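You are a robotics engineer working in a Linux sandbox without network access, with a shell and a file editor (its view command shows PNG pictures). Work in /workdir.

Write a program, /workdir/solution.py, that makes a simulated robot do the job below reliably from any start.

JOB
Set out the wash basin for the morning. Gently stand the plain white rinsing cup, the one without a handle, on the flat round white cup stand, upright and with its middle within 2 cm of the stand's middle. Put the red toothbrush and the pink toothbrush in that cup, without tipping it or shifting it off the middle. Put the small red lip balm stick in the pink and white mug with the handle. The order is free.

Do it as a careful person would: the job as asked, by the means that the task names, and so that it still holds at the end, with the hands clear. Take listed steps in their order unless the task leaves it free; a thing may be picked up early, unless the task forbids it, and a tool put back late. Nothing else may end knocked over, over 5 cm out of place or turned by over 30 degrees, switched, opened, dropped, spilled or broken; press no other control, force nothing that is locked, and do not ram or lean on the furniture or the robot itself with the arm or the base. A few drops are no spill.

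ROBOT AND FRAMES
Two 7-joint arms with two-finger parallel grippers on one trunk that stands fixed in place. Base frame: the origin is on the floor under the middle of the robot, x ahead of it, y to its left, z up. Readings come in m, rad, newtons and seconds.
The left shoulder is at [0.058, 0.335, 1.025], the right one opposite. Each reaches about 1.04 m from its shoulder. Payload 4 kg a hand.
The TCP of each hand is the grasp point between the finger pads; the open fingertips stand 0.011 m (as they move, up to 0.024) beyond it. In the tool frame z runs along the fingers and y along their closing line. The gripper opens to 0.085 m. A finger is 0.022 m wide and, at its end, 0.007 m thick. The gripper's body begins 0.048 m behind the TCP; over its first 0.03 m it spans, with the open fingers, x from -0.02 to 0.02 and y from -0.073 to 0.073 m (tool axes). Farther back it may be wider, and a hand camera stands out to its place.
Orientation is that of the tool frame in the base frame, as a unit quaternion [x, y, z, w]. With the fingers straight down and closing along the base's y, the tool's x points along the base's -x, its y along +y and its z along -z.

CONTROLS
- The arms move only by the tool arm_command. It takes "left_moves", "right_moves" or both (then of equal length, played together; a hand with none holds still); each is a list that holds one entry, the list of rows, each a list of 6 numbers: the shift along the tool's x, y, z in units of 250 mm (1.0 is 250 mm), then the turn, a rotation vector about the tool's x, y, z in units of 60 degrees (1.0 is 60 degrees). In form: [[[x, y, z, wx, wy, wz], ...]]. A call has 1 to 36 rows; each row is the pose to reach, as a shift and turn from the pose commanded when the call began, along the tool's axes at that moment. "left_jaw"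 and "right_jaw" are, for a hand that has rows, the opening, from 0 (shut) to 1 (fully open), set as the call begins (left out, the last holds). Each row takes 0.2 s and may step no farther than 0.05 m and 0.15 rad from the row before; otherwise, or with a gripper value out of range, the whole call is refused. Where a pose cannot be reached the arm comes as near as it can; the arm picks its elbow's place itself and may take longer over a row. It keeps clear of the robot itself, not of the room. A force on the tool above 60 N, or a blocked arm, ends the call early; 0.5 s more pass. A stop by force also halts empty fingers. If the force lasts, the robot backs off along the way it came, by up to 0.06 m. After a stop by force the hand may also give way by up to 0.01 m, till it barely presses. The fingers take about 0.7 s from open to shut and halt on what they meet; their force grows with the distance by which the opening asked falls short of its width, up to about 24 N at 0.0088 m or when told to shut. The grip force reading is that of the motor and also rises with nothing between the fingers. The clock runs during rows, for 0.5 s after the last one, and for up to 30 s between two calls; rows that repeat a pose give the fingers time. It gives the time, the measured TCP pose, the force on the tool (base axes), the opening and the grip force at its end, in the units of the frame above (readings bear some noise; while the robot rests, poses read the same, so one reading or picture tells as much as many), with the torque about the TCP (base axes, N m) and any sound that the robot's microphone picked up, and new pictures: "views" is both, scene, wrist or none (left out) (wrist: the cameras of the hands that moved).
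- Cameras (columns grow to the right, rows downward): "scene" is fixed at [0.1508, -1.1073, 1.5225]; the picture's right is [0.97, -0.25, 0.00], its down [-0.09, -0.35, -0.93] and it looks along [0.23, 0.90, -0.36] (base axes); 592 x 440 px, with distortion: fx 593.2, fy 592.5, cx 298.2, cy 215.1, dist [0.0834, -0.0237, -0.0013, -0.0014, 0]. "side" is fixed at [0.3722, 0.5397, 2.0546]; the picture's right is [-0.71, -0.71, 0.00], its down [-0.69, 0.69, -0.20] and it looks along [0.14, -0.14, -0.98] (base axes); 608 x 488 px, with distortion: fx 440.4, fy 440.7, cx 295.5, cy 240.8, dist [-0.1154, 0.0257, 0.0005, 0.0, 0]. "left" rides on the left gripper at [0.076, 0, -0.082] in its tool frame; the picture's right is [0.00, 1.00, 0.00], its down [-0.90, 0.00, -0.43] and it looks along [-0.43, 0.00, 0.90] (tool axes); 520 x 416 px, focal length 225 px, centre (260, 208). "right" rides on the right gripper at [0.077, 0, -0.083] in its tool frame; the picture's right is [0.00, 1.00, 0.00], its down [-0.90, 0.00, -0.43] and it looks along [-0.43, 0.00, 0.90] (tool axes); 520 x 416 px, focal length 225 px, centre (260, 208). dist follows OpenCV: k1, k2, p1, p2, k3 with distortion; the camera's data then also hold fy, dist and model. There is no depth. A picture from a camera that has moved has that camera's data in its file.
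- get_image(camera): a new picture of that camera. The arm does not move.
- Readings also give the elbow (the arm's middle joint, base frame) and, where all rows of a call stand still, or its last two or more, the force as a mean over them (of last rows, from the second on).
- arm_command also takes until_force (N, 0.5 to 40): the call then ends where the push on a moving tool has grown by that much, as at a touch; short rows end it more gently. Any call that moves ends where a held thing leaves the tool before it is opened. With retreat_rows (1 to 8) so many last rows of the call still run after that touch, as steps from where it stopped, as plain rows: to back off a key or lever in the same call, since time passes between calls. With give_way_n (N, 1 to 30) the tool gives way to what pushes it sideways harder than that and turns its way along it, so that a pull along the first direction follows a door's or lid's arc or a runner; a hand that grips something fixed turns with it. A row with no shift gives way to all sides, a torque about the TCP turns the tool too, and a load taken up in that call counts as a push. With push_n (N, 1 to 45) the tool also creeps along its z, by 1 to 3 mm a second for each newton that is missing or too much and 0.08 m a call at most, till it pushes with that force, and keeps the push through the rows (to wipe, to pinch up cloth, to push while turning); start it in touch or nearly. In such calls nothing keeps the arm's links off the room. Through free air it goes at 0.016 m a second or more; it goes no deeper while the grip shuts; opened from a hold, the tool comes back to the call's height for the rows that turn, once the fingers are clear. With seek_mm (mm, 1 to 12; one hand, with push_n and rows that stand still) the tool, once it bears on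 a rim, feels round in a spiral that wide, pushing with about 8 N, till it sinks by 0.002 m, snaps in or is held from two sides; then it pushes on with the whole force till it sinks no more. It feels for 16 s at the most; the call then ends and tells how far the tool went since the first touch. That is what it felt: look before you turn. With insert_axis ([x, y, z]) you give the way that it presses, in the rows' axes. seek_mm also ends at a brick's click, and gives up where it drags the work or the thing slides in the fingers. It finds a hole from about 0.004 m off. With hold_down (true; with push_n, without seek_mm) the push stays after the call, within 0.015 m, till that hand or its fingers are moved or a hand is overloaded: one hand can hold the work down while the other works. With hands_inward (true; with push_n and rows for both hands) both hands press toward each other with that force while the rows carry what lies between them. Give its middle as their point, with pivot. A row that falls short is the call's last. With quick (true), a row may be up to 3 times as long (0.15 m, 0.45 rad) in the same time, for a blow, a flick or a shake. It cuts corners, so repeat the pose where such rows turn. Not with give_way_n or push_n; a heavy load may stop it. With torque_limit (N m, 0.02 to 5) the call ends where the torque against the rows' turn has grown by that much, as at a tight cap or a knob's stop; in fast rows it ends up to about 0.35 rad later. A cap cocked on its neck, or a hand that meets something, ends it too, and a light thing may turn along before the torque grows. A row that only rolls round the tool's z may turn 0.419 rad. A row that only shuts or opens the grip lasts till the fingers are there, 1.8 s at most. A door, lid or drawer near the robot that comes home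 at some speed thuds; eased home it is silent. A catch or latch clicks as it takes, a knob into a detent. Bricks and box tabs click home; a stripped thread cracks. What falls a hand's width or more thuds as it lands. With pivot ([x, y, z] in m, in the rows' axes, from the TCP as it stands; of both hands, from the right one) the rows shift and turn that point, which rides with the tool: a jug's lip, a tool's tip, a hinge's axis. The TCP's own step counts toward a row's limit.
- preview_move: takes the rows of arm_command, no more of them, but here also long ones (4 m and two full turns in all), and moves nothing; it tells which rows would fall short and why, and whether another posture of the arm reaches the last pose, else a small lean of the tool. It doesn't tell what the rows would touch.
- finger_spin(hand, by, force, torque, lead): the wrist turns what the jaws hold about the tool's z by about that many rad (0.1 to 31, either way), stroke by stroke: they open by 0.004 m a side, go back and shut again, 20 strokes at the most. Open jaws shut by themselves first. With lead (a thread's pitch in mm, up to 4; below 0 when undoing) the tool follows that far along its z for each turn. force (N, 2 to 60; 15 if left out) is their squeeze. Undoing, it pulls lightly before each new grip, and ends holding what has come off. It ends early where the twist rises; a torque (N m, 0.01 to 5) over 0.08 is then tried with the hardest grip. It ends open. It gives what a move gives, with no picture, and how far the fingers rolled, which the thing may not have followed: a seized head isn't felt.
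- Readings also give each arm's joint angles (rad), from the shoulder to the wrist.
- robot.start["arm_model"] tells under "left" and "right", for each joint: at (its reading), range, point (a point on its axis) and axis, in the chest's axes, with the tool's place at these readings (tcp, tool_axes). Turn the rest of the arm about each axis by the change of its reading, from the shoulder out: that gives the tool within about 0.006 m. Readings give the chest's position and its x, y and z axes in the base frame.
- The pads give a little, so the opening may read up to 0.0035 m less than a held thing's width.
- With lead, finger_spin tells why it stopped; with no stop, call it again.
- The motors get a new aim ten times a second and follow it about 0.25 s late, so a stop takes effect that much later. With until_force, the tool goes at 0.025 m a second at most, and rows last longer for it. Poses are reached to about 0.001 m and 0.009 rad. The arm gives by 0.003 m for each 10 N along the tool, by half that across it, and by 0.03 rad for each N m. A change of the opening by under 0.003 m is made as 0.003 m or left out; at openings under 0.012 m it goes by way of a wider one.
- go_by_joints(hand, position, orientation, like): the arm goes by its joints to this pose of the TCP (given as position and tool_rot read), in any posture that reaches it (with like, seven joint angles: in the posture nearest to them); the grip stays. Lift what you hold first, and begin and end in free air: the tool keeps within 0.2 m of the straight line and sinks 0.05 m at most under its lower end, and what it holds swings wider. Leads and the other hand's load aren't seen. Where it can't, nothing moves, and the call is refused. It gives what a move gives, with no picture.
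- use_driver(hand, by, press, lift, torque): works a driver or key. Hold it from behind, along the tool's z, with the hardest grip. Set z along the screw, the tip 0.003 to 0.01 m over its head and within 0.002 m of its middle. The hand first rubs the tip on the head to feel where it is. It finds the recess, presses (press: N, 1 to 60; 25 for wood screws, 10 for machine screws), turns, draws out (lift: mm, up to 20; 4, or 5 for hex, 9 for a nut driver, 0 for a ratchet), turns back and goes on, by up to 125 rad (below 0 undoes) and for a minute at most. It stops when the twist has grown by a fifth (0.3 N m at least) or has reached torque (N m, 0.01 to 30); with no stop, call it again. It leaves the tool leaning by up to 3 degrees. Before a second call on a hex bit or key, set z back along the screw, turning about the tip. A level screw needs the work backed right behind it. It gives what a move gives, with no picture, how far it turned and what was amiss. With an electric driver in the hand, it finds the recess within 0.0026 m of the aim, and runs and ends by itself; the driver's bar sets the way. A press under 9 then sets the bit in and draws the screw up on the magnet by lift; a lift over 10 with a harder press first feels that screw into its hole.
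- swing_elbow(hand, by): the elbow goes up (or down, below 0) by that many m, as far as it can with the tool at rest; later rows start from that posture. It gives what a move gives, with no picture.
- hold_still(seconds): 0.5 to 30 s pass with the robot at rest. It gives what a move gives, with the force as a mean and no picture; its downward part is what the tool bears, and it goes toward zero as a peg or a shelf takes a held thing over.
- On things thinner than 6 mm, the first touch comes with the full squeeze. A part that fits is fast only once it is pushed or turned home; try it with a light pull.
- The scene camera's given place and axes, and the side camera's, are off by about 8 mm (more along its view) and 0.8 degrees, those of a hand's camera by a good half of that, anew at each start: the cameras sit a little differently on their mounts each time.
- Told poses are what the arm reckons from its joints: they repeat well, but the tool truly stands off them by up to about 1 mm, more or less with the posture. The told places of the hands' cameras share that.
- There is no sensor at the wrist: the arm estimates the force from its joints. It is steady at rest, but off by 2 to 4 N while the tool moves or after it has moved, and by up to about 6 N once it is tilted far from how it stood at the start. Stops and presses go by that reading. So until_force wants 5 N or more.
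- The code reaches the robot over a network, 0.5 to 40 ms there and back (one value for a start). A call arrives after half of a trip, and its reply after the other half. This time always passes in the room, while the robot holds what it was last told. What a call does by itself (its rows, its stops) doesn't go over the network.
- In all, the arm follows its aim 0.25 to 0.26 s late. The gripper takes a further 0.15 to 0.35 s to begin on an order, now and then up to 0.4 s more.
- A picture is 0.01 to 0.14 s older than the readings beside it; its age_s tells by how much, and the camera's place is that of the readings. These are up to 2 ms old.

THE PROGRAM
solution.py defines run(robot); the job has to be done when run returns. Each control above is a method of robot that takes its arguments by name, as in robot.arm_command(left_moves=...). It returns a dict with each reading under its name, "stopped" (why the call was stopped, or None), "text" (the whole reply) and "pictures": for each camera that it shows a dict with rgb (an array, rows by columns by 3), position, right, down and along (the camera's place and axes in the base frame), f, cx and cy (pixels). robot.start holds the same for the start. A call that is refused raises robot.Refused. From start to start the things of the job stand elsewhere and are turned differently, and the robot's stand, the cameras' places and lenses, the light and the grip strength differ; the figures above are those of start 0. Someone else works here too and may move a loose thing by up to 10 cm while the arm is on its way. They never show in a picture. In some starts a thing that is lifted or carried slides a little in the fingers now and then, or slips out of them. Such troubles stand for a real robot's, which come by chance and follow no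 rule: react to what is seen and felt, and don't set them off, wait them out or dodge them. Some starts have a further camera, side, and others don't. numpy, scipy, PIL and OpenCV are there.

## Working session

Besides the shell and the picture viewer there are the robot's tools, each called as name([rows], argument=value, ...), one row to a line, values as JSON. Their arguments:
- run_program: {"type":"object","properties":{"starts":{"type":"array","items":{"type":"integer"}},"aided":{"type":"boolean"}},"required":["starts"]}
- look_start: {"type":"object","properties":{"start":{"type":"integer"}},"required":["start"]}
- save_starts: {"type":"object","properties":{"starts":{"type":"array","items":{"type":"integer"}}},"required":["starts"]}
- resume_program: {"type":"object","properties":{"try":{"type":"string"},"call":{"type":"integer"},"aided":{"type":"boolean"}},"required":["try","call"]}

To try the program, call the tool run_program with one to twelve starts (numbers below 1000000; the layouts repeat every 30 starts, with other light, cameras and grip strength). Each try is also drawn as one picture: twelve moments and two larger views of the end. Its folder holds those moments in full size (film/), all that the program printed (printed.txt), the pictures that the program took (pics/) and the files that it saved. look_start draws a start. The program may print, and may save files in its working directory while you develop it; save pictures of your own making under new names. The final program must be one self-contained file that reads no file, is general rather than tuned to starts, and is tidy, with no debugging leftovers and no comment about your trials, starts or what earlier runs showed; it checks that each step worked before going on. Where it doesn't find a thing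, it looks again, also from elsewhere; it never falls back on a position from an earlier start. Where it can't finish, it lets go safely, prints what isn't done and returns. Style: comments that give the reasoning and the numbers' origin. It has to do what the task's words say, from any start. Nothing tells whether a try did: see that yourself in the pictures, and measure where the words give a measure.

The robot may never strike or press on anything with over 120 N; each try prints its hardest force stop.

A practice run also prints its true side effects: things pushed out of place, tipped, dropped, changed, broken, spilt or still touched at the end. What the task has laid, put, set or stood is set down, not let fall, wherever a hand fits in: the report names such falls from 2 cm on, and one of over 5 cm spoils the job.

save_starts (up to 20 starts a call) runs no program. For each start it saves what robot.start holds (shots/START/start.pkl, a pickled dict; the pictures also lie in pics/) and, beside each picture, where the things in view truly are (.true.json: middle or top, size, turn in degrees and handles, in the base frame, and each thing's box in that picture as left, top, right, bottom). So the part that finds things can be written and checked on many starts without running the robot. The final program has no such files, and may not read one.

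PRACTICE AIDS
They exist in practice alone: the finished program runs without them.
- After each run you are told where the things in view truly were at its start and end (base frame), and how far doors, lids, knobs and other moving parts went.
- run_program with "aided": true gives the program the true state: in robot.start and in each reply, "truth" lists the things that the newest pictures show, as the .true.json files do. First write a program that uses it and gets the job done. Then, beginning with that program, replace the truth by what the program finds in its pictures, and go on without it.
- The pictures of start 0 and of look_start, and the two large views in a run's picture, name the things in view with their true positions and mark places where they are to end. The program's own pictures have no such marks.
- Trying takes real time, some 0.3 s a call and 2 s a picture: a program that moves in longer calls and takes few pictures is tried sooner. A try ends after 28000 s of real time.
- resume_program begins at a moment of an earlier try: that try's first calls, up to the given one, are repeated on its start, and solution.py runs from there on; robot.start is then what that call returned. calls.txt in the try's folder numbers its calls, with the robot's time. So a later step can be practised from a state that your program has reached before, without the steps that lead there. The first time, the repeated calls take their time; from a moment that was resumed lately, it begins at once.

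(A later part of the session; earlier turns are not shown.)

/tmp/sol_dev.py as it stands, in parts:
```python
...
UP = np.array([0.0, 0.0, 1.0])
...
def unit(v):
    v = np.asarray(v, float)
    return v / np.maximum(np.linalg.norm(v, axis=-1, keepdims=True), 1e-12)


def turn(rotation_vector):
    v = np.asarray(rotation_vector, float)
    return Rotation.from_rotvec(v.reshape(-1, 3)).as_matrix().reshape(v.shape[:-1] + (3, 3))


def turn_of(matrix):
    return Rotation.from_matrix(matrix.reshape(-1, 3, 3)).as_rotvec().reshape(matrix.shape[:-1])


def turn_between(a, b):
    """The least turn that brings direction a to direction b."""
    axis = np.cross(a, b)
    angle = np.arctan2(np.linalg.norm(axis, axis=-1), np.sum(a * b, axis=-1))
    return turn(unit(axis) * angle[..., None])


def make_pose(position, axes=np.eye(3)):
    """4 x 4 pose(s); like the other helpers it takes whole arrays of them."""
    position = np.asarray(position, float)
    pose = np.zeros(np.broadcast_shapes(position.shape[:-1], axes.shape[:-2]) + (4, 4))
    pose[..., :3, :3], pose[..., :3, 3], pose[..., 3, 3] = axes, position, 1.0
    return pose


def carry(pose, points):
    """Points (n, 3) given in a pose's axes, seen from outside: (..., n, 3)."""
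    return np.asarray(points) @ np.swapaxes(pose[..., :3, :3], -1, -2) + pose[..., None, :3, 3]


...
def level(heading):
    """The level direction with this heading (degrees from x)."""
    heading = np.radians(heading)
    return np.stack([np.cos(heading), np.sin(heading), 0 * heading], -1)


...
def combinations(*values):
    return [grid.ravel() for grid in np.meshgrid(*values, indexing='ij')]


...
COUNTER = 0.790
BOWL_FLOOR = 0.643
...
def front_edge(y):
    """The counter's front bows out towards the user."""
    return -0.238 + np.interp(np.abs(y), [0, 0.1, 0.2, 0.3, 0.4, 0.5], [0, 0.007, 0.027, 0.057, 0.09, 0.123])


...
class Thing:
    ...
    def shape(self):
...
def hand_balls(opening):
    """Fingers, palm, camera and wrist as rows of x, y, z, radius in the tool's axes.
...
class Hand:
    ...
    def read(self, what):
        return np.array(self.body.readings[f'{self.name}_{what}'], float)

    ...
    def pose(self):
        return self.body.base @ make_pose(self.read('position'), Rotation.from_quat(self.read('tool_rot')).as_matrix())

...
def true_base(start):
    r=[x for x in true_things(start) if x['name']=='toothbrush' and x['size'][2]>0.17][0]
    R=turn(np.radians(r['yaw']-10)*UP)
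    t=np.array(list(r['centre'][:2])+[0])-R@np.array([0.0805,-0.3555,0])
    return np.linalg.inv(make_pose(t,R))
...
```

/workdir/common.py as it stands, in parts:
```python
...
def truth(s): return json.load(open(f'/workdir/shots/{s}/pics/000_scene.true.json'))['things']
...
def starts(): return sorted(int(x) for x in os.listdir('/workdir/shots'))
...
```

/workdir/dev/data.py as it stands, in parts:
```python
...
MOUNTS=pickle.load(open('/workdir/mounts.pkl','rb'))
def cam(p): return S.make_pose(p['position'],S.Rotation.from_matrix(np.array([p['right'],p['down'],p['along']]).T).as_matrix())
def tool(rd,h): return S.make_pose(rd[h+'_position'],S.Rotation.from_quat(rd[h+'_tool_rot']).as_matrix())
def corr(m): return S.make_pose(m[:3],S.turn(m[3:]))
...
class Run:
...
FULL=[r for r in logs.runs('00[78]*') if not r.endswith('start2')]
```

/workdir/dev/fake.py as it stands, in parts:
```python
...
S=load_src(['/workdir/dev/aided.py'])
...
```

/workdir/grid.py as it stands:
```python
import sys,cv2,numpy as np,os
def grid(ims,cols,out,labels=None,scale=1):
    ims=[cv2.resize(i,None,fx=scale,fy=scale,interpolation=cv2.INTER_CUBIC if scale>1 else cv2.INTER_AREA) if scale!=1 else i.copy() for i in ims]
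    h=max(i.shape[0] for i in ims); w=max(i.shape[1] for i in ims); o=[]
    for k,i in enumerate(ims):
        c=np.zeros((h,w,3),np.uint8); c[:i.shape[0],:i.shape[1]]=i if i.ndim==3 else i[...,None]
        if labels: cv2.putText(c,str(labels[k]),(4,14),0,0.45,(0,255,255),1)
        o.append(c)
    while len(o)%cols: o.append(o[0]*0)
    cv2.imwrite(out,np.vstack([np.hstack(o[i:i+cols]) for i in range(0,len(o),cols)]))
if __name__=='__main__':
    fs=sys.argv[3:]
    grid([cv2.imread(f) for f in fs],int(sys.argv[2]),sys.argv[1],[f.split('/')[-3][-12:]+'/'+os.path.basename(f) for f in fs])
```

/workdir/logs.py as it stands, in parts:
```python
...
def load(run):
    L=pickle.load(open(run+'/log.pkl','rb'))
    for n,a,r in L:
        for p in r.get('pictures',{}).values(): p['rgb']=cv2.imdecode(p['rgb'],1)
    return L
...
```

View /workdir/v/a.png

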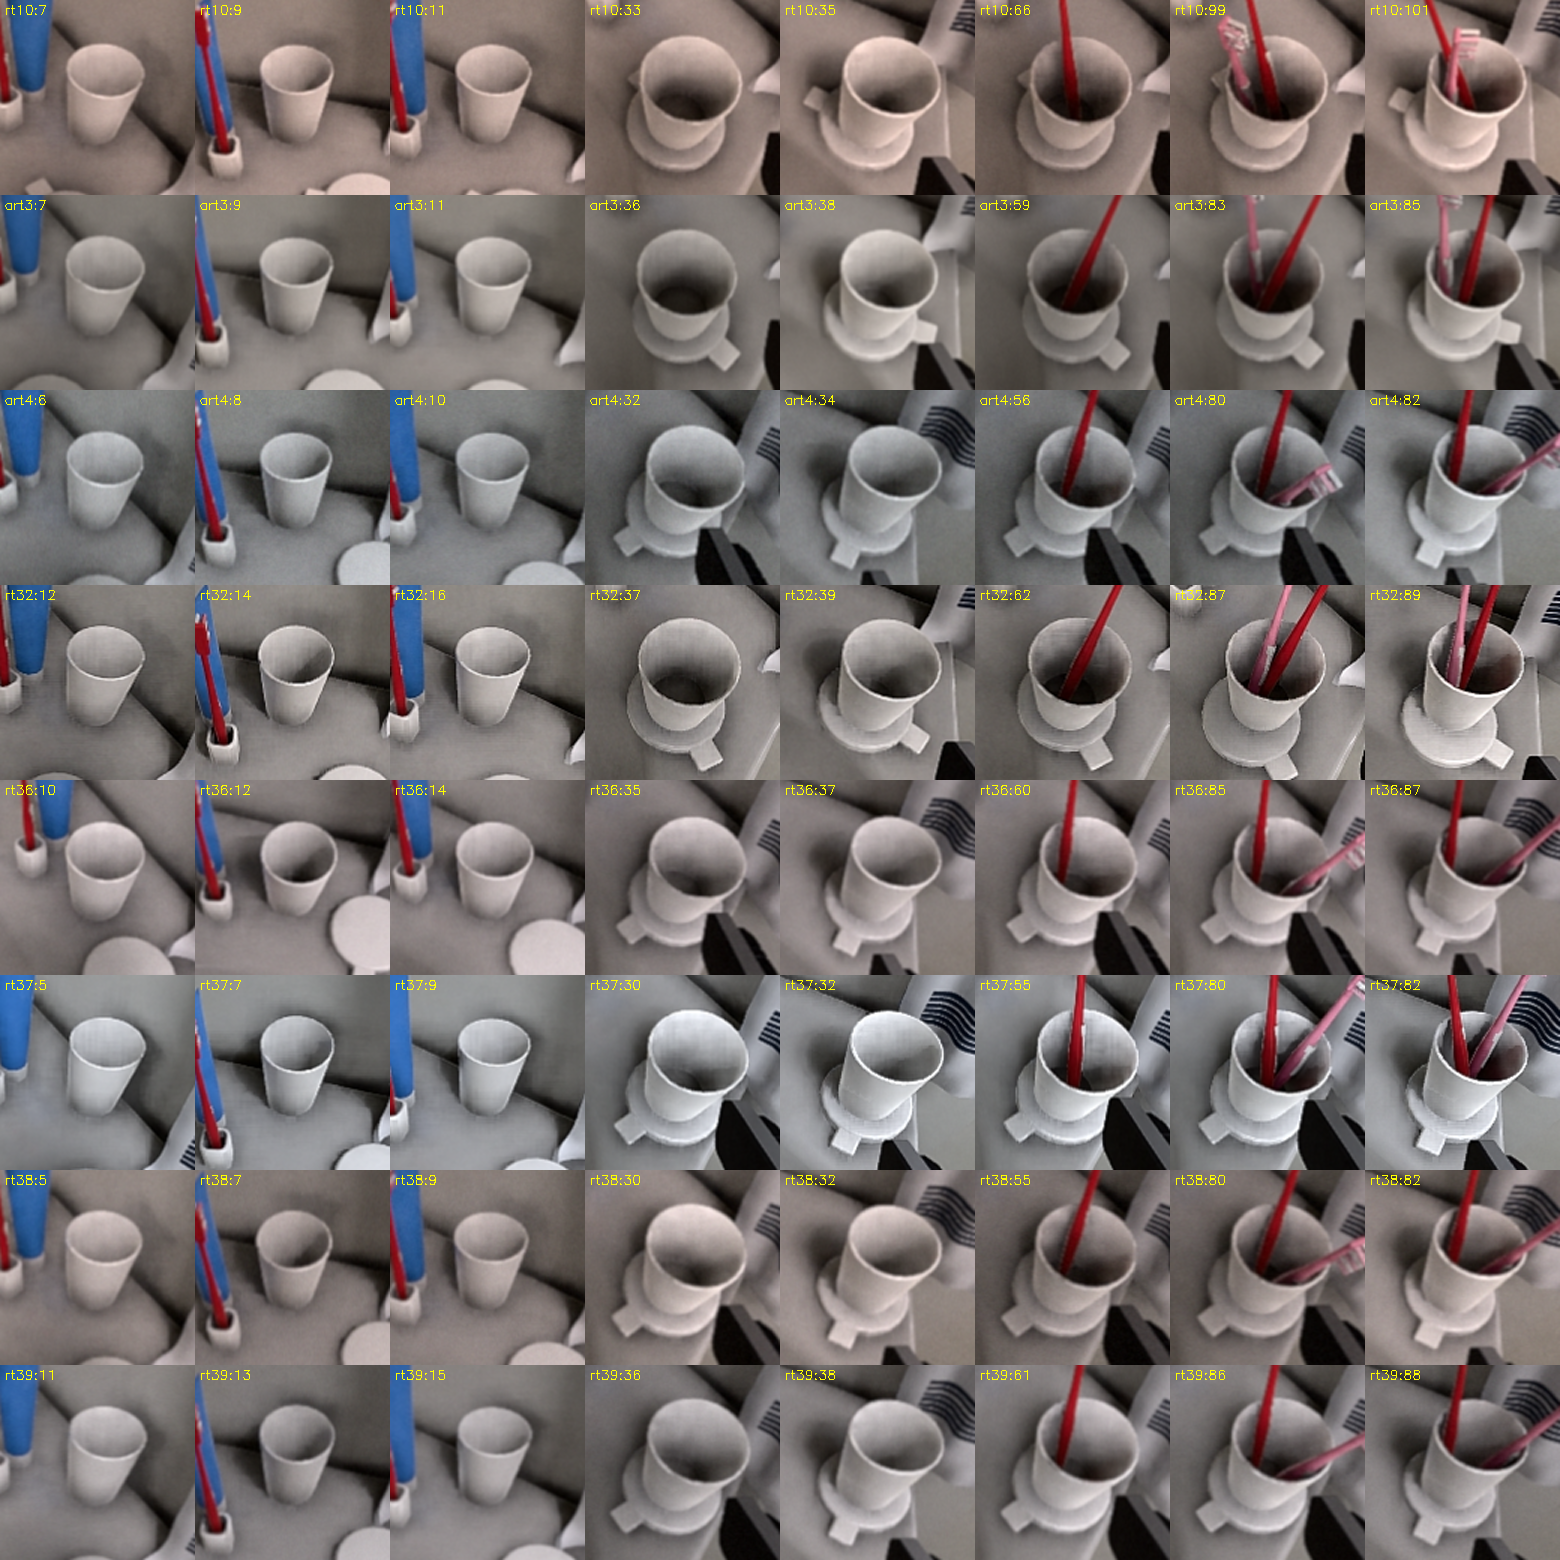

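```bash
cd /workdir && cat > dev/sil.py <<'E'
from data import *
from scipy.optimize import least_squares
from scipy import ndimage
import grid
# per (run,hand): max image, told mount (mean), reference correction
if not os.path.exists('/tmp/sil.pkl'):
    D=[]
    for (run,h),m in MOUNTS.items():
        R=Run(run); sv=[s for s in R.shots if s['hand']==h and s['w']>0.0851]
        if len(sv)<3: continue
        told=np.array([np.linalg.inv(tool(s['rd'],h))@cam(s['p']) for s in R.shots if s['hand']==h])
        D.append((R.name,h,np.max([s['p']['rgb'].astype('f4').mean(2) for s in sv[:4]],0),told,m,len(R.shots)))
    pickle.dump(D,open('/tmp/sil.pkl','wb'))
D=pickle.load(open('/tmp/sil.pkl','rb'))
for d in D: print(d[0],d[1],d[3][:,:3,3].mean(0),d[3][:,:3,3].std(0),d[3][:,:3,2].mean(0),d[3][:,:3,0].mean(0))
E
python3 dev/sil.py
```

```text
005_start1 left [ 0.0772  0.0003 -0.0836] [0.0002 0.0002 0.0002] [-0.4312 -0.0009  0.9023] [-0.0004  1.      0.0009]
007_start10 left [ 0.0769  0.0002 -0.0836] [0.0002 0.0002 0.0002] [-0.43   -0.0003  0.9028] [-0.0016  1.     -0.0004]
007_start10 right [ 0.0764  0.     -0.0835] [0.0002 0.0003 0.0002] [-0.4304  0.0005  0.9026] [-0.0013  1.     -0.0012]
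007_start4 left [ 0.0772  0.0001 -0.0837] [0.0003 0.0003 0.0002] [-0.4295  0.0001  0.9031] [-0.0008  1.     -0.0005]
008_start32 left [ 0.0771 -0.     -0.0835] [0.0002 0.0002 0.0001] [-0.4301 -0.0002  0.9028] [0.0004 1.     0.0004]
008_start36 left [ 0.0771 -0.     -0.0835] [0.0002 0.0002 0.0001] [-0.4306  0.0009  0.9025] [ 0.0007  1.     -0.0007]
008_start41 left [ 0.0771  0.0003 -0.0835] [0.0001 0.0003 0.0001] [-0.429  -0.0015  0.9033] [0.0007 1.     0.002 ]
008_start41 right [ 0.0766  0.0006 -0.0831] [0.0002 0.0002 0.0002] [-0.4309 -0.0024  0.9024] [-0.0002  1.      0.0026]
008_start44 left [ 0.0772  0.0001 -0.0837] [0.0002 0.0003 0.0002] [-0.4298 -0.0009  0.9029] [-0.0006  1.      0.0007]
008_start50 left [ 0.0775 -0.0003 -0.0834] [0.0002 0.0002 0.0003] [-0.431   0.0005  0.9024] [0.0012 1.     0.    ]
008_start50 right [ 0.0768 -0.0008 -0.0825] [0.0002 0.0002 0.0002] [-0.4294  0.0005  0.9031] [ 0.001   1.     -0.0001]
```

```bash
cd /workdir && rm /tmp/sil.pkl; cat > dev/sil.py <<'E'
from data import *
from scipy.optimize import least_squares
from scipy import ndimage
import grid
if not os.path.exists('/tmp/sil.pkl'):
    D=[]
    for (run,h),m in MOUNTS.items():
        R=Run(run); sv=[s for s in R.shots if s['hand']==h and s['w']>0.0845]
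        if len(sv)<3: continue
        D.append((R.name,h,np.max([s['p']['rgb'].astype('f4').mean(2) for s in sv[:4]],0),m,len([s for s in R.shots if s['hand']==h])))
    pickle.dump(D,open('/tmp/sil.pkl','wb'))
D=pickle.load(open('/tmp/sil.pkl','rb'))
N=S.make_pose([0.077,0,-0.0833],np.array([[0,1,0],[-0.9026,0,-0.4305],[-0.4305,0,0.9026]]).T); N[:3,:3]=S.Rotation.from_matrix(N[:3,:3]).as_matrix()
C0=np.array([259.5,207.5])
def proj(m,P): q=S.carry(np.linalg.inv(N@corr(m)),P); return q[:,:2]/q[:,2:]*225.1+C0
def back(m,uv,ax,val):
    C=N@corr(m); d=C[:3,:3]@np.r_[(np.array(uv)/3+(-1/3,225-1/3)-C0)/225.1,1]; return C[:3,3]+d*(val-C[ax,3])/d[ax]
m36=[d[3] for d in D if d[0].endswith('36')][0]
# bright on the left of a->b as seen in the picture (y down)
G=[((1005,77),(1036,77),2,0.0095),((990,150),(1000,88),2,0.0095),((1050,318),(995,175),1,0.0427),((1238,286),(1284,296),0,0.006),
   ((1415,340),(1500,442),0,0.008),((840,408),(898,408),2,-0.048),((770,427),(824,411),2,-0.048),((1095,130),(1142,220),0,0.006),((925,438),(975,468),2,-0.06)]
E=np.array([[back(m36,a,ax,v),back(m36,b,ax,v)] for a,b,ax,v in G]); print(E.reshape(-1,6))
def pts(E,n=8):
    E=np.concatenate([E,E[:,::-1]*(1,-1,1)]); t=(np.arange(n)+.5)/n
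    return (E[:,:1]+t[:,None]*(E[:,1:]-E[:,:1])).reshape(-1,3),np.repeat(E[:,1]-E[:,0],n,0)
def snap(im,m,E,reach):
    P,T=pts(E); u=proj(m,P); t=S.unit(proj(m,P+0.01*T)-u); n=np.c_[t[:,1],-t[:,0]]
    st=np.arange(-reach,reach+.01,.25); q=u[:,None]+st[:,None]*n[:,None]
    pr=ndimage.map_coordinates(ndimage.gaussian_filter(im,0.7),[q[...,1],q[...,0]],order=3,mode='nearest'); sl=np.gradient(pr,0.25,axis=1); b=sl.argmax(1)
    ok=(sl.max(1)>8)&(b>0)&(b<len(st)-1)&(u[:,1]<412)&(u[:,0]>3)&(u[:,0]<516)
    return u+st[b][:,None]*n,n,ok
M=np.array([d[3] for d in D]); M0=M.copy(); E0=E.copy()
sd=np.array([[.0005,.0006,.0008,.0007,.0008,.0008] if d[4]>15 else [.0012,.0012,.003,.002,.003,.003] for d in D])
for reach in (12,8,5,3,2,2):
    T=[snap(d[2],m,E,reach) for d,m in zip(D,M)]
    def res(x):
        E=x[:E0.size].reshape(E0.shape); M=x[E0.size:].reshape(-1,6); P=pts(E)[0]
        return np.concatenate([(((proj(m,P)-q)*n).sum(1)*ok)/0.7 for m,(q,n,ok) in zip(M,T)]+[((M-M0)/sd).ravel(),((E-E0)/0.01).ravel(),(((E-E0)*S.unit(E0[:,1:]-E0[:,:1])).sum(-1)/0.001).ravel()])
    r=least_squares(res,np.r_[E.ravel(),M.ravel()],loss='soft_l1',x_scale=0.001,max_nfev=15); E=r.x[:E0.size].reshape(E0.shape); M=r.x[E0.size:].reshape(-1,6)
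    e=r.fun[:len(D)*len(E)*16].reshape(len(D),2,len(E),8)*0.7; print(reach,np.sqrt((e**2).mean((0,1,3))),np.mean([t[2].mean() for t in T]))
print(E.reshape(-1,6)); print(M-M0)
pickle.dump((E,M),open('/tmp/silE.pkl','wb'))
# silhouette only
for d,mj in zip(D,M):
    m=mj.copy(); q,n,ok=snap(d[2],m,E,2); P=pts(E)[0]
    m=least_squares(lambda m:np.r_[((proj(m,P)-q)*n).sum(1)*ok/0.7,m/np.repeat([.0045,.0057],3)],m,loss='soft_l1',x_scale=.001).x
    X=np.array([[0,0,.0],[0,0,.09],[0,0,.25]]); print(d[0][-7:],d[1][0],m-d[3],((proj(m,X)-proj(d[3],X))*np.array([[.11],[.19],[.33]])/225*1000).round(1).ravel())
E
time python3 dev/sil.py
```

```text
[[ 0.009   0.0447  0.0095  0.009   0.0503  0.0095]
 [-0.0083  0.0444  0.0095  0.0065  0.0441  0.0095]
 [-0.007   0.0427 -0.0264 -0.0066  0.0427  0.0012]
 [ 0.006   0.0631 -0.0311  0.006   0.0681 -0.0325]
 [ 0.008   0.0779 -0.0397  0.008   0.0774 -0.0507]
 [ 0.0089  0.0099 -0.048   0.0089  0.016  -0.048 ]
 [ 0.0055  0.0025 -0.048   0.0084  0.0082 -0.048 ]
 [ 0.006   0.0571 -0.0012  0.006   0.0558 -0.0204]
 [ 0.0259  0.0147 -0.06    0.0217  0.0192 -0.06  ]]
12 [1.2545 0.2646 0.3087 1.7696 0.2138 1.9036 0.2066 0.2454 0.7066] 0.8796296296296297
8 [0.92   0.2577 0.2813 0.2209 0.1852 0.1437 0.55   0.2351 0.855 ] 0.9249999999999999
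5 [0.1746 0.2679 0.2967 0.1635 0.0977 0.6789 0.1592 0.2218 0.3519] 0.8162037037037038
3 [0.1807 0.2352 0.3066 0.1532 0.1569 0.1505 0.1544 0.2014 0.3459] 0.8287037037037037
2 [0.1707 0.2572 0.305  0.1513 0.1164 0.1581 0.1591 0.2064 0.1613] 0.8337962962962963
2 [0.1773 0.2527 0.3059 0.1472 0.1345 0.1569 0.1704 0.1864 0.2106] 0.8375
[[ 0.0082  0.0447  0.0101  0.0083  0.0503  0.0103]
 [-0.0083  0.0441  0.0124  0.0065  0.044   0.012 ]
 [-0.0131  0.044  -0.0263 -0.0133  0.0442  0.0013]
 [ 0.0054  0.063  -0.0312  0.0055  0.0679 -0.0331]
 [ 0.0111  0.0754 -0.0396  0.0108  0.0744 -0.0505]
 [ 0.0079  0.0099 -0.0485  0.0081  0.016  -0.0486]
 [ 0.0086  0.001  -0.0508  0.0085  0.0082 -0.0488]
 [ 0.0061  0.0568 -0.0012  0.0061  0.0569 -0.0205]
 [ 0.0295  0.0181 -0.0624  0.024   0.0213 -0.0592]]
[[-0.0001 -0.0009 -0.0002  0.0001  0.0003 -0.0003]
 [ 0.0004  0.001  -0.0017  0.0005 -0.0013 -0.002 ]
 [-0.0007 -0.0015 -0.0006  0.     -0.0005  0.0007]
 [ 0.0002  0.0001 -0.0001  0.0001 -0.0011 -0.0004]
 [-0.      0.0004  0.0012  0.0002  0.0001  0.0008]
 [-0.0002 -0.0004 -0.0008 -0.0001 -0.0001  0.0001]
 [-0.0013 -0.0002 -0.0022 -0.0002 -0.0004 -0.0002]
 [ 0.0001 -0.0005  0.      0.     -0.0002 -0.0007]
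 [-0.0007 -0.0002  0.0006  0.0001 -0.0011 -0.0005]
 [-0.0008  0.0002 -0.0019  0.0002  0.      0.0007]
 [-0.0001 -0.0022 -0.0078 -0.     -0.002   0.0044]
 [-0.0004  0.0007  0.0016 -0.0003 -0.0009 -0.0005]
 [ 0.0003  0.0012  0.0008 -0.0001 -0.0003 -0.0003]
 [-0.0014  0.0008  0.0009 -0.0005  0.0004 -0.0015]
 [-0.0004  0.0012  0.0011 -0.0001 -0.001  -0.0009]]
_start1 l [-0.     -0.0009 -0.0002 -0.0003 -0.     -0.0003] [0.  0.9 0.1 0.9 0.1 0.9]
start10 l [ 0.0004  0.0009 -0.0018  0.0005 -0.001  -0.0024] [-0.4 -1.6 -0.2 -0.8  0.1 -0.4]
start10 r [-0.0004 -0.0015 -0.0007 -0.0003 -0.003   0.0018] [0.8 1.3 0.9 1.5 1.2 1.6]
_start3 l [ 0.0003  0.0002 -0.0002  0.0014 -0.0028 -0.0005] [-0.  -0.1  0.2  0.1  0.6  0.3]
_start4 l [-0.0005  0.0005  0.0011  0.0026  0.0032 -0.0003] [-0.   0.1 -0.2 -0.  -0.6  0.2]
start32 l [-0.0001 -0.0004 -0.0008 -0.0009 -0.0009  0.0005] [0.1 0.1 0.2 0.3 0.3 0.3]
start36 l [-0.001  -0.0003 -0.0021 -0.0013 -0.0025  0.0003] [ 1.3 -0.4  1.5  0.1  1.8  0.3]
start37 l [ 0.0001 -0.0006  0.0001 -0.0017 -0.0004 -0.001 ] [-0.1  0.5 -0.   0.3  0.1  0. ]
start38 l [-0.0006 -0.0002  0.0006  0.0006 -0.0019 -0.001 ] [0.8 0.4 1.  0.3 1.3 0.2]
start39 l [-0.0006  0.0004 -0.0019  0.0029 -0.0016  0.0019] [ 0.8 -0.7  0.8  0.2  0.9  1. ]
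start41 l [ 0.0001 -0.0023 -0.0078 -0.0012 -0.0036  0.0052] [ 0.5 -0.1  0.6  2.3  0.7  3.5]
start41 r [ 0.0002  0.0006  0.0017 -0.0018 -0.0049  0.0008] [ 0.4 -0.3  0.8 -0.9  1.4 -1.5]
start44 l [ 0.0004  0.0011  0.0009 -0.0013 -0.0017 -0.0003] [-0.2 -1.1 -0.1 -1.4  0.2 -1.8]
start50 l [-0.0017  0.0008  0.0008 -0.0006  0.0018 -0.0022] [ 1.3 -0.6  1.2 -0.9  1.2 -1.1]
start50 r [-0.0001  0.0012  0.0011 -0.0002 -0.0029 -0.0006] [ 0.4 -0.8  0.7 -1.3  1.1 -1.5]
real	0m13.544s
user	0m20.027s
sys	0m0.128s
```

```bash
cd /workdir && cat > src/c_see.py <<'E'


# ---------------------------------------------------------------- pictures
# Things are found by fitting their outlines to the pictures. An outline is an array (..., n, 2, 3)
# of short strokes, each from its first point to its second with the brighter side on its left.

def sample(image, pixels):
    """The picture's values between its pixels; zero outside it."""
    flat = np.clip(pixels, -9, 9999).astype(np.float32).reshape(-1, 2)
    padded = np.pad(flat, ((0, -len(flat) % 1024), (0, 0))).reshape(-1, 1024, 2)    # remap wants a picture
    values = cv2.remap(image, padded, None, cv2.INTER_LINEAR)
    return values.reshape(-1, *image.shape[2:])[:len(flat)].reshape(pixels.shape[:-1] + image.shape[2:])


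class View:
    """A picture, and the pose of its camera (x right, y down, z along the view)."""

    def __init__(self, picture, pose):
        self.picture, self.pose = picture, pose
        self.rgb = picture['rgb'].astype(np.float32)
        # Ratios of brightness don't depend on the light. Blue is taken because the floor, the
        # trim and the red things all lack it, and so stand out against the white basin.
        self.light = np.log(self.rgb[..., 2] + 12)
        self.clear = np.ones(self.light.shape, np.float32)      # 0 where the gripper is in the way
        self.slopes = {}

    def project(self, points):
        picture = self.picture
        local = (points - self.pose[:3, 3]) @ self.pose[:3, :3]
        flat = local[..., :2] / np.maximum(local[..., 2:], 1e-4)
        if 'dist' in picture:       # the tangential terms are under half a pixel
            square = np.minimum(np.sum(flat ** 2, axis=-1, keepdims=True), 1)
            flat = flat * (1 + picture['dist'][0] * square + picture['dist'][1] * square ** 2)
        return flat * (picture['f'], picture.get('fy', picture['f'])) + (picture['cx'] - 0.5, picture['cy'] - 0.5)

    def cover(self, centres, radii):
        """Marks what lies behind these balls as unseen."""
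        depths = (centres - self.pose[:3, 3]) @ self.pose[:3, 2]
        for pixel, radius, depth in zip(self.project(centres), radii, depths):
            if depth > radius + 0.02:
                cv2.circle(self.clear, pixel.round().astype(int).tolist(), int(self.picture['f'] * radius / depth) + 4, 0, -1)

    def slope(self, pixels, blur):
        """The rise in brightness, scaled so that a sharp edge gives its height at any blur."""
        if blur not in self.slopes:
            rises = [ndimage.gaussian_filter(self.light, blur, order) for order in ((0, 1), (1, 0))]
            self.slopes[blur] = np.dstack(rises) * np.float32(2.5 * np.hypot(blur, 1))
        return sample(self.slopes[blur], pixels)

    def strokes(self, outline):
        """Each stroke's middle in the picture, and the direction to its brighter side."""
        ends = self.project(outline)
        along = unit(ends[..., 1, :] - ends[..., 0, :])
        return ends.mean(-2), np.stack([along[..., 1], -along[..., 0]], -1)

    def support(self, outline, blur):
        """For each stroke how well an edge bears it out, from -1 to 1, and whether it is in view."""
        pixels, normals = self.strokes(outline)
        slope, seen = self.slope(pixels, blur), sample(self.clear, pixels)
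        across = np.sum(slope * normals, axis=-1)
        askew = np.abs(slope[..., 0] * normals[..., 1] - slope[..., 1] * normals[..., 0])
        return seen * (across - 0.5 * askew) / (np.hypot(across, askew) + 0.06), seen      # grain makes about 0.02

    def snap(self, outline, reach):
        """The edge within so many pixels of each stroke: its place, its normal and a weight."""
        pixels, normals = self.strokes(outline)
        offsets = np.arange(-reach, reach + 0.1, 0.25)
        line = pixels[:, None] + offsets[:, None] * normals[:, None]
        rise = np.sum(self.slope(line, 0.8) * normals[:, None], axis=-1) * sample(self.clear, line)
        best, height = rise.argmax(1), np.maximum(rise.max(1), 0)
        weight = height / (height + 0.06) * (best > 0) * (best < len(offsets) - 1)
        return line[np.arange(len(line)), best], normals, weight


def strokes_along(points, count=1):
    """The outline of a line through points (..., n, 3), with so many strokes from each to the next."""
    points = np.asarray(points, float)
    cuts = np.linspace(points[..., :-1, :], points[..., 1:, :], count + 1, axis=-2)
    return np.stack([cuts[..., :-1, :], cuts[..., 1:, :]], axis=-2).reshape(points.shape[:-2] + (-1, 2, 3))


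def circle(middle, axis, radius, count):
    """The outline of a bright disc seen from along its axis; of a dark one for a radius below zero."""
    spokes = level(np.linspace(0, 360, count + 1) * np.sign(radius)) @ np.swapaxes(turn_between(UP, axis), -1, -2)
    return strokes_along(np.asarray(middle)[..., None, :] + radius * spokes)


def carry_outline(pose, outline):
    return carry(pose, outline.reshape(-1, 3)).reshape(pose.shape[:-2] + outline.shape)


def evidence(outline_of, guesses, views, blur):
    """For each guess the support summed over its strokes, and the number of strokes in view."""
    parts = [sum(np.sum(view.support(outline_of(part), blur), axis=-1) for view in views)
             for part in np.array_split(guesses, len(guesses) // 2000 + 1)]
    return np.concatenate(parts, axis=1)


def refine(outline_of, guess, spread, views, reaches):
    """Draws an outline to the edges near it; the spread tells how far each number may be off."""
    values = guess
    for reach in reaches:
        edges = [view.snap(outline_of(values), reach) for view in views]

        def misses(trial):
            outline = outline_of(trial)
            return np.concatenate([np.sum((view.strokes(outline)[0] - places) * normals, axis=-1) * weights
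                                   for view, (places, normals, weights) in zip(views, edges)] + [(trial - guess) / spread])
        values = least_squares(misses, values, loss='cauchy', f_scale=reach / 3, x_scale=spread, max_nfev=12).x
    return values


def best_fit(outline_of, guesses, spread, views, blur):
    """Refines the most promising guesses. Gives the best, and its mean support from -1 to 1."""
    promise, fits = evidence(outline_of, guesses, views, blur)[0], []
    for _ in range(4):
        guess = guesses[np.argmax(promise)]
        promise[np.all(np.abs(guesses - guess) < 2 * spread, axis=1)] = -np.inf
        fits.append(refine(outline_of, guess, spread, views, (2 * blur, blur + 1, 2)))
    support, seen = evidence(outline_of, np.array(fits), views, 0.8)
    best = np.argmax(support)
    return fits[best], support[best] / max(seen[best], 30)


# ---------------------------------------------------------------- the hand camera's mount

# The mount as the robot tells it, in the tool's axes; truly it is off by up to 10 mm and 0.7 degrees.
TOLD_MOUNT = make_pose((0.077, 0, -0.0833), turn((0, -0.4450, 0)) @ turn((0, 0, np.pi / 2)))

# Straight edges of the open gripper's right half, dark against the room, measured from many mounts.
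GRIPPER_EDGES = np.array([
    [(8.2, 44.7, 10.1), (8.3, 50.3, 10.3)], [(-8.3, 44.1, 12.4), (6.5, 44.0, 12.0)],         # fingertip
    [(-13.1, 44.0, -26.3), (-13.3, 44.2, 1.3)], [(6.1, 56.8, -1.2), (6.1, 56.9, -20.5)],     # pad, finger's back
    [(5.4, 63.0, -31.2), (5.5, 67.9, -33.1)], [(11.1, 75.4, -39.6), (10.8, 74.4, -50.5)],    # links
    [(7.9, 9.9, -48.5), (8.1, 16.0, -48.6)], [(8.6, 1.0, -50.8), (8.5, 8.2, -48.8)],         # palm plate
    [(29.5, 18.1, -62.4), (24.0, 21.3, -59.2)]]) / 1000                                      # palm


def mount_error(pictures):
    """How the camera truly sits against its told pose, from where its own open gripper shows."""
    # The gripper stays dark in all pictures, so the brightest of each pixel sets it off best.
    view = View({**pictures[0], 'rgb': np.max([picture['rgb'] for picture in pictures], axis=0)}, np.eye(4))
    edges = strokes_along(np.concatenate([GRIPPER_EDGES, GRIPPER_EDGES[:, ::-1] * (1, -1, 1)]), 6)

    def error(values):
        return make_pose(values[..., :3], turn(values[..., 3:]))

    def outline_of(values):
        return carry_outline(np.linalg.inv(TOLD_MOUNT @ error(values)), edges.reshape(-1, 2, 3))
    shifts = np.arange(-0.016, 0.017, 0.002)
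    guesses = np.column_stack(combinations(shifts, shifts, shifts, 0, 0, 0))
    return error(best_fit(outline_of, guesses, np.repeat([0.002, 0.006], 3), [view], 3)[0])
E
cat > /tmp/a.py <<'E'
import sys,time; sys.path.insert(0,'/workdir/dev')
from data import *
import common,grid
def vec(T): return np.r_[T[:3,3],S.turn_of(T[:3,:3])]
def lat(A,B):
    X=np.array([[0,0,.0],[0,0,.09],[0,0,.25]]); a,b=[S.carry(np.linalg.inv(S.TOLD_MOUNT@T),X) for T in (A,B)]
    return ((a[:,:2]/a[:,2:]-b[:,:2]/b[:,2:])*a[:,2:]*1000).round(1).ravel()
print(S.TOLD_MOUNT)
for run in FULL:
    R=Run(run)
    for h in('left','right'):
        if (run,h) not in MOUNTS: continue
        t=time.time(); ps=[R.start['pictures'][h]]+[s['p'] for s in R.shots if s['hand']==h and s['w']>0.0845][:3]
        a=S.mount_error(ps[:1]); b=S.mount_error(ps); print(R.name[-7:],h[0],lat(a,corr(MOUNTS[run,h])),lat(b,corr(MOUNTS[run,h])),round(time.time()-t,2))
E
python3 /tmp/a.py
```

```text
[[ 0.     -0.9026 -0.4305  0.077 ]
 [ 1.      0.      0.      0.    ]
 [ 0.     -0.4305  0.9026 -0.0833]
 [ 0.      0.      0.      1.    ]]
start10 l [-0.3 -1.5 -0.1 -0.9  0.2 -0.7] [-0.4 -1.5 -0.2 -1.   0.2 -1.1] 0.82
start10 r [0.8 1.4 1.  1.8 1.3 2.2] [0.8 1.4 1.  1.6 1.4 1.6] 0.85
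_start3 l [-0.  -0.1  0.3 -0.4  1.1 -0.9] [ 0.2  0.2  0.1  0.6 -0.1  1.3] 0.84
_start4 l [-0.   0.4 -0.2  0.8 -0.7  2.1] [-0.   0.5 -0.2  0.8 -0.6  2.1] 0.92
start32 l [ 0.1  0.   0.2  0.1  0.3 -0.1] [0.1 0.1 0.1 0.3 0.2 0.4] 0.75
start36 l [ 1.3 -0.3  1.6  0.5  2.1  1.2] [ 1.3 -0.4  1.6  0.2  2.1  0.3] 0.85
start37 l [-0.   0.6 -0.   0.7  0.   0.9] [-0.1  0.5 -0.1  0.5 -0.2  0.4] 0.98
start38 l [0.9 0.6 1.  0.7 1.2 1.2] [0.9 0.7 1.1 0.7 1.5 0.9] 0.99
start39 l [ 0.6 -0.5  0.5  0.1  0.3  0.5] [ 0.2 -0.3  1.2  1.2  3.   3.2] 0.54
start41 l [ 0.4 -0.   0.   2.2 -0.6  3. ] [ 0.6  0.2  0.3  2.9 -0.1  4.6] 0.52
start41 r [ 0.7 -0.4  0.6 -1.5  0.4 -2.9] [ 0.5 -0.2  0.7 -0.9  1.1 -1.6] 0.55
start44 l [-0.4 -1.   0.2 -1.5  1.3 -2. ] [-0.4 -1.   0.2 -1.5  1.2 -2. ] 0.52
start50 l [ 1.3 -0.5  1.3 -0.8  1.1 -1. ] [ 1.4 -0.5  1.3 -0.9  1.1 -1.2] 0.52
start50 r [ 0.3 -0.8  0.6 -1.2  1.1 -1.5] [ 0.3 -0.8  0.6 -1.3  1.1 -1.5] 0.5
```

```bash
cd /workdir && cat > dev/ortho2.py <<'E'
from data import *
import common,grid
bf=S.best_fit; sup=[]
def spy(*a): r=bf(*a); sup.append(r[1]); return r
S.best_fit=spy
V=[]; SV={}
for n in common.starts():
    st=common.load(n); st['truth']=common.truth(n); B=S.true_base(st)
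    for h in('left','right'):
        p=st['pictures'][h]; m=S.mount_error([p]); SV[n,h]=m; V.append(S.View(p,B@cam(p)@m))
print(np.round(sup,2)); pickle.dump(SV,open('/tmp/startmounts.pkl','wb'))
E
python3 dev/ortho2.py
```

```text
[0.78 0.83 0.82 0.83 0.84 0.77 0.9  0.84 0.83 0.76 0.8  0.84 0.9  0.88 0.82 0.79 0.9  0.86 0.91 0.84 0.83 0.85 0.82 0.64 0.89 0.85 0.89 0.77 0.84 0.74 0.82 0.92 0.79 0.8  0.9  0.78 0.84 0.77 0.81
 0.76 0.82 0.75 0.9  0.75 0.78 0.77 0.8  0.91 0.87 0.69 0.81 0.79 0.71 0.75 0.82 0.82 0.86 0.81 0.75 0.92 0.86 0.78 0.75 0.75 0.85 0.86]
```

```bash
cd /workdir && cat > dev/views.py <<'E'
from data import *
import common,grid
SV=pickle.load(open('/tmp/startmounts.pkl','rb'))
def view(p,pose,w=0.085):
    v=S.View(p,pose); return v
def wrist(p,B,m,w=0.085):
    v=S.View(p,B@cam(p)@m); T=v.pose@np.linalg.inv(S.TOLD_MOUNT@m); b=S.hand_balls(w); v.cover(S.carry(T,b[:,:3]),b[:,3]); return v
def start_views():
    for n in common.starts():
        st=common.load(n); st['truth']=common.truth(n); B=S.true_base(st)
        for h in('left','right'): yield wrist(st['pictures'][h],B,SV[n,h])
def run_views(far=0.22):
    for run in FULL:
        R=Run(run)
        for s in R.shots:
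            if s['w']>0.0845 and s['tool'][2,3]>0.95: yield wrist(s['p'],R.base,corr(MOUNTS[run,s['hand']]))
E
cat > /tmp/a.py <<'E'
import sys; sys.path.insert(0,'/workdir/dev')
from views import *
def plane(o,u,v,nu,nv): return np.array(o)+np.arange(nv)[:,None,None]*np.array(v)+np.arange(nu)[None,:,None]*np.array(u)
r=0.001
P={'counter':plane((0.3,0.56,0.79),(0,-r,0),(-r,0,0),1120,600),'floor':plane((0.15,0.15,0.644),(0,-r,0),(-r,0,0),300,300),
   'splash':plane((0.25+0.15,0.56,0.79+0.26),(0,-r,0),(-0.5*r,0,-0.866*r),1120,300)}
A={k:np.zeros(p.shape[:2]+(4,),'f4') for k,p in P.items()}; n=0
import itertools
for v in itertools.chain(start_views(),run_views()):
    n+=1
    if n==1: cv2.imwrite('v/b.png',(v.rgb*(0.5+0.5*v.clear[...,None])+60*(1-v.clear[...,None]))[...,::-1])
    im=np.dstack([v.rgb/np.percentile(v.rgb.reshape(-1,3),75,axis=0)*170,np.ones_like(v.clear)])*v.clear[...,None]
    for k,p in P.items():
        d=np.linalg.norm(p-v.pose[:3,3],axis=-1); A[k]+=S.sample(im.astype('f4'),v.project(p))*(0.4/d[...,None])**3
o={k:np.clip(a[...,:3]/(a[...,3:]+1e-6),0,255).astype('u1')[...,::-1] for k,a in A.items()}
im=np.vstack([o['splash'],o['counter'],np.pad(o['floor'],((0,0),(410,410),(0,0)))]).copy()
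for x in range(60,1120,100): cv2.putText(im,'|%.1f'%(0.56-x*r),(x-2,895),0,0.4,(0,0,255))
for y in range(300,900,100): cv2.putText(im,'-%.1f'%(0.3-(y-300)*r),(0,y+4),0,0.4,(0,0,255))
cv2.imwrite('v/a.png',im); print(n)
E
time python3 /tmp/a.py
```

```text
220[ WARN:0@0.490] global loadsave.cpp:1063 imwrite_ Unsupported depth image for selected encoder is fallbacked to CV_8U.

real	0m34.650s
user	0m34.308s
sys	0m2.597s
```

View /workdir/v/a.png

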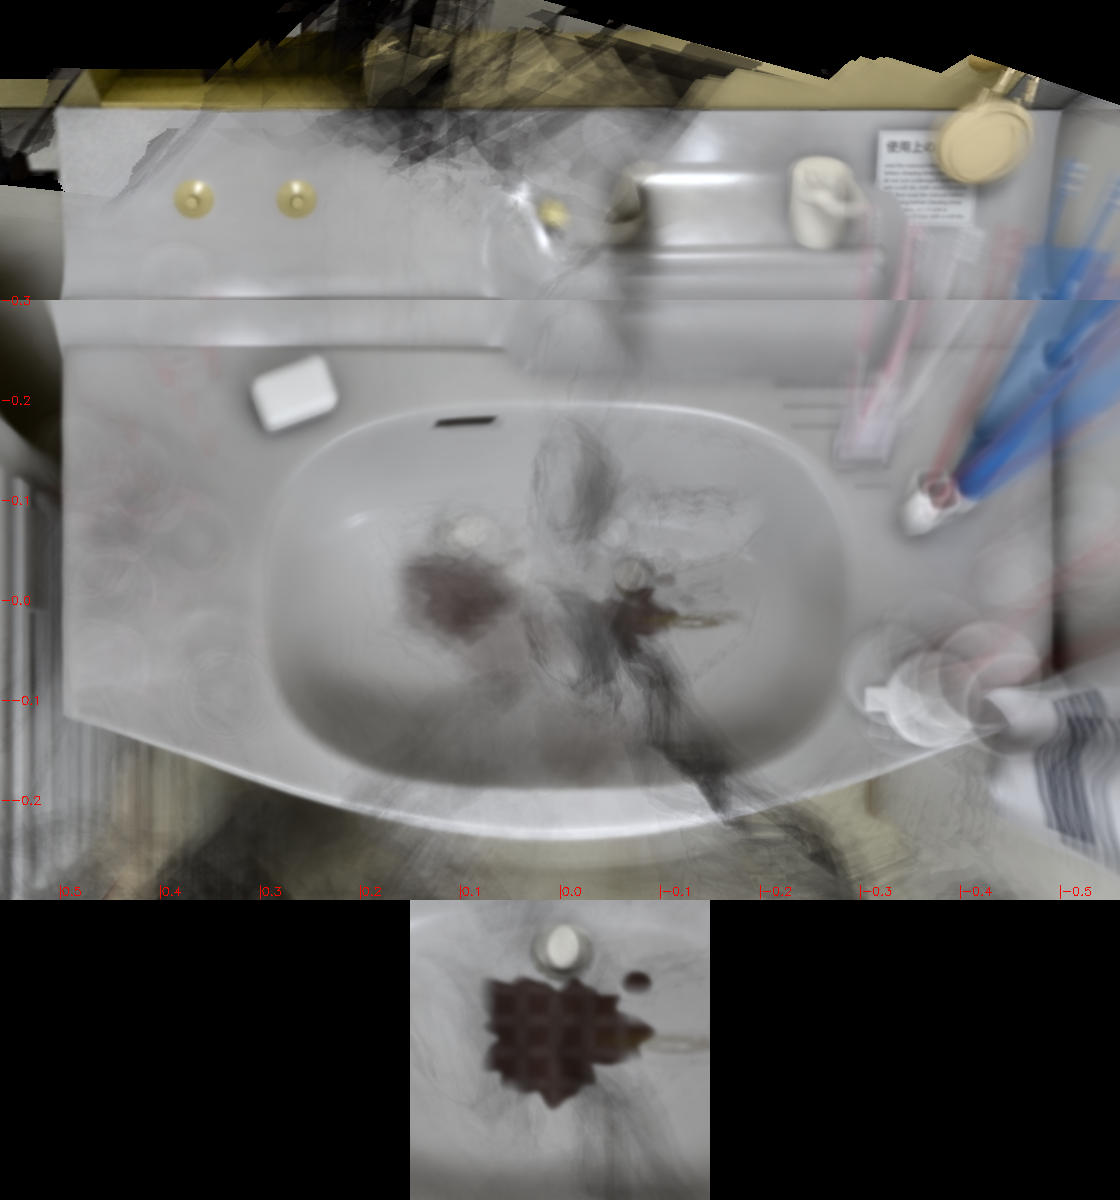

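View /workdir/v/b.png

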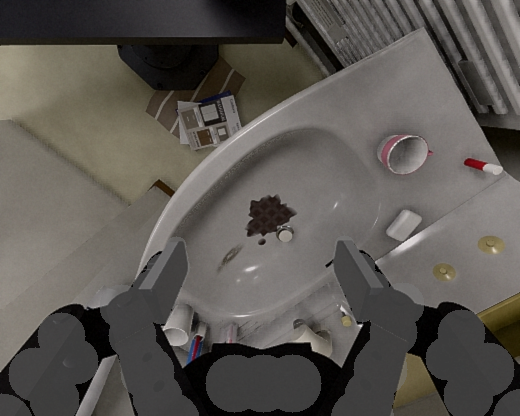

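```bash
cd /workdir && python3 - <<'E'
s=open('src/c_see.py').read()
s=s.replace('''                cv2.circle(self.clear, pixel.round().astype(int).tolist(), int(self.picture['f'] * radius / depth) + 4, 0, -1)
''','''                cv2.circle(self.clear, pixel.round().astype(int).tolist(), int(self.picture['f'] * radius / depth) + 3, 0, -1)
        black = (self.rgb.max(-1) < 40) & (ndimage.distance_transform_edt(self.clear) < 30)     # between the balls
        self.clear[ndimage.distance_transform_edt(~black) < 4] = 0
''').replace('"""Marks what lies behind these balls as unseen."""','"""Marks what lies behind the gripper, given as balls, as unseen."""')
s+='''

# ---------------------------------------------------------------- finding the basin

def on_splashback(y, up):
    """Points on the splashback, so far up its slope."""
    return np.stack(np.broadcast_arrays(0.25 + 0.5 * np.array(up), y, COUNTER + 0.866 * np.array(up)), -1)


def basin_outline():
    """The basin's own edges and marks, measured in many pictures laid over each other."""
    across, leaning = np.linspace(0.5, -0.4, 10), (-0.866, 0, 0.5)
    return [
        strokes_along(np.c_[front_edge(across), across, np.full(10, 0.785)], 3),                    # front edge
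        strokes_along([(0.24, 0.497, COUNTER), (-0.11, 0.497, COUNTER)], 10),                       # left edge
        strokes_along([(-0.07, -0.495, COUNTER), (0.2, -0.495, COUNTER)], 10),                      # seam with the wall
        strokes_along(on_splashback((-0.48, 0.48), 0.192), 16),                                     # top of the splashback
        strokes_along(on_splashback((-0.415, -0.317, -0.317, -0.415), (0.17, 0.17, 0.075, 0.075)), 4),    # label
        circle(on_splashback(0.366, 0.101), leaning, -0.02, 6),                                     # hooks
        circle(on_splashback(0.263, 0.101), leaning, -0.02, 6),
        circle((0.103, -0.003, 0.655), UP, 0.017, 6),                                               # plug
        strokes_along([(x, y, BOWL_FLOOR) for x, y in ((0.07, 0.073), (0.07, -0.02), (0.017, -0.085),    # stain
                                                       (-0.056, 0.007), (-0.013, 0.073), (0.07, 0.073))], 3)]


def flat_pose(values):
    """The pose for x, y and a turn about z."""
    return make_pose(values * (1, 1, 0), turn(values * UP))


def locate_basin(views, hand_views):
    """The basin's pose in the frame of the views, anywhere within the arms' reach, and how sure it is."""
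    edges = np.concatenate(basin_outline())

    def outline_of(values):
        return carry_outline(flat_pose(values), edges)
    guesses = np.column_stack(combinations(np.arange(0.4, 1, 0.03), np.arange(-0.7, 0.7, 0.03), np.radians(np.arange(-75, 76, 5))))
    likely = guesses[np.argsort(-evidence(outline_of, guesses, views, 8)[0])[:40]]
    nearby = np.column_stack(combinations(*np.outer((0.01, 0.01, 0.025), (-1, 0, 1))))
    values, support = best_fit(outline_of, (likely[:, None] + nearby).reshape(-1, 3), np.array([0.015, 0.015, 0.04]), hand_views, 3)
    return flat_pose(values), support
'''
open('src/c_see.py','w').write(s)
E
cat > /tmp/a.py <<'E'
import sys; sys.path.insert(0,'/workdir/dev')
from views import *
import itertools
from scipy.optimize import least_squares
names='front left seam top label hook1 hook2 plug stain'.split(); parts=S.basin_outline()
T=[[] for p in parts]; sup=np.zeros((len(parts),2,2))
for k,v in enumerate(itertools.chain(start_views(),run_views())):
    for i,p in enumerate(parts):
        pl,n,w=v.snap(p,4); w=w*(w>0.5)
        if w.any(): T[i].append((v.pose,v.picture|{'rgb':v.picture['rgb'][:1,:1]},pl,n,w))
        sup[i,int(k>65)]+=np.sum(v.support(p,1.5),axis=-1)
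for i,p in enumerate(parts):
    V=[(S.View(pic,pose),pl,n,w) for pose,pic,pl,n,w in T[i]]
    r=least_squares(lambda d:np.concatenate([((v.strokes(p+d)[0]-pl)*n).sum(1)[w>0] for v,pl,n,w in V]+[d/0.002]),np.zeros(3),loss='cauchy',x_scale=.001)
    print(names[i],r.x,len(r.fun),np.median(abs(r.fun)).round(2),sup[i,:,0]/sup[i,:,1],sup[i,:,1])
    if i in(0,4):
        e=np.array([np.where(w>0,((v.strokes(p+r.x)[0]-pl)*n).sum(1)*np.linalg.norm(p.mean(1)-v.pose[:3,3],axis=1)/225*1000,np.nan) for v,pl,n,w in V]); print(np.nanmedian(e,0).round(1))
E
time python3 /tmp/a.py
```

```text
front [-0.0016  0.0016  0.0021] 1782 1.09 [0.6952 0.517 ] [1170.8486  800.9346]
[-1.8 -2.7 -2.4 -1.5 -0.6  1.   1.4  1.7  1.9  1.8  2.9  1.8  1.4  1.8  1.2  0.8  1.6  0.6 -0.6 -0.2  0.4 -0.2  0.9  0.6 -0.2 -2.  -3.9]
left [-0.      0.0018 -0.0005] 695 0.85 [0.6777 0.7677] [257.1621 529.6396]
seam [-0.      0.0059  0.0031] 973 0.53 [-0.1233  0.348 ] [255.416 990.   ]
top [-0.0001  0.     -0.0016] 385 0.95 [0.7752 0.0046] [ 80.0928 327.375 ]
label [-0.0027  0.0001  0.0011] 908 0.93 [0.1263 0.3556] [  93.7764 1180.    ]
[  2.4  -1.    0.1  -0.1  -0.1   1.6  -2.7   2.7 -11.   -1.1   0.1   0.3]
hook1 [-0.0096 -0.0021  0.0069] 240 1.27 [0.4802 0.5103] [152.2812 110.125 ]
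hook2 [-0.007   0.0007  0.0061] 324 1.26 [0.5072 0.4312] [190.2432 159.1875]
plug [ 0.0024 -0.0022  0.0019] 640 1.64 [0.624  0.3649] [290.5547 569.6592]
stain [-0.0011 -0.0037 -0.0003] 1486 0.92 [0.6636 0.572 ] [719.3125 784.7178]
real	0m16.978s
user	0m16.222s
sys	0m0.940s
```

```bash
cd /workdir && cat >> dev/views.py <<'E'
def draw(v,outline,im=None,col=(0,255,0),k=1):
    if im is None: im=cv2.resize(v.rgb[...,::-1].astype('u1'),None,fx=k,fy=k,interpolation=cv2.INTER_CUBIC)
    p,n=v.strokes(outline)
    for a,b in zip(p,n):
        if abs(a).max()<3000: a=(a+.5)*k-.5; cv2.line(im,tuple((a*16).astype(int)),tuple(((a+3*b)*16).astype(int)),col,1,cv2.LINE_AA,4)
    return im
E
cat > /tmp/a.py <<'E'
import sys; sys.path.insert(0,'/workdir/dev')
from views import *
R=Run(FULL[4]); sv=[s for s in R.shots if s['w']>0.0845 and s['tool'][2,3]>0.95]
ims=[draw(wrist(s['p'],R.base,corr(MOUNTS[R.path,s['hand']])),np.concatenate(S.basin_outline()),k=1.5) for s in (sv[0],sv[1],sv[-5],sv[-4])]
grid.grid(ims,2,'v/a.png')
E
time python3 /tmp/a.py
```

```text
real	0m1.263s
user	0m1.346s
sys	0m0.108s
```

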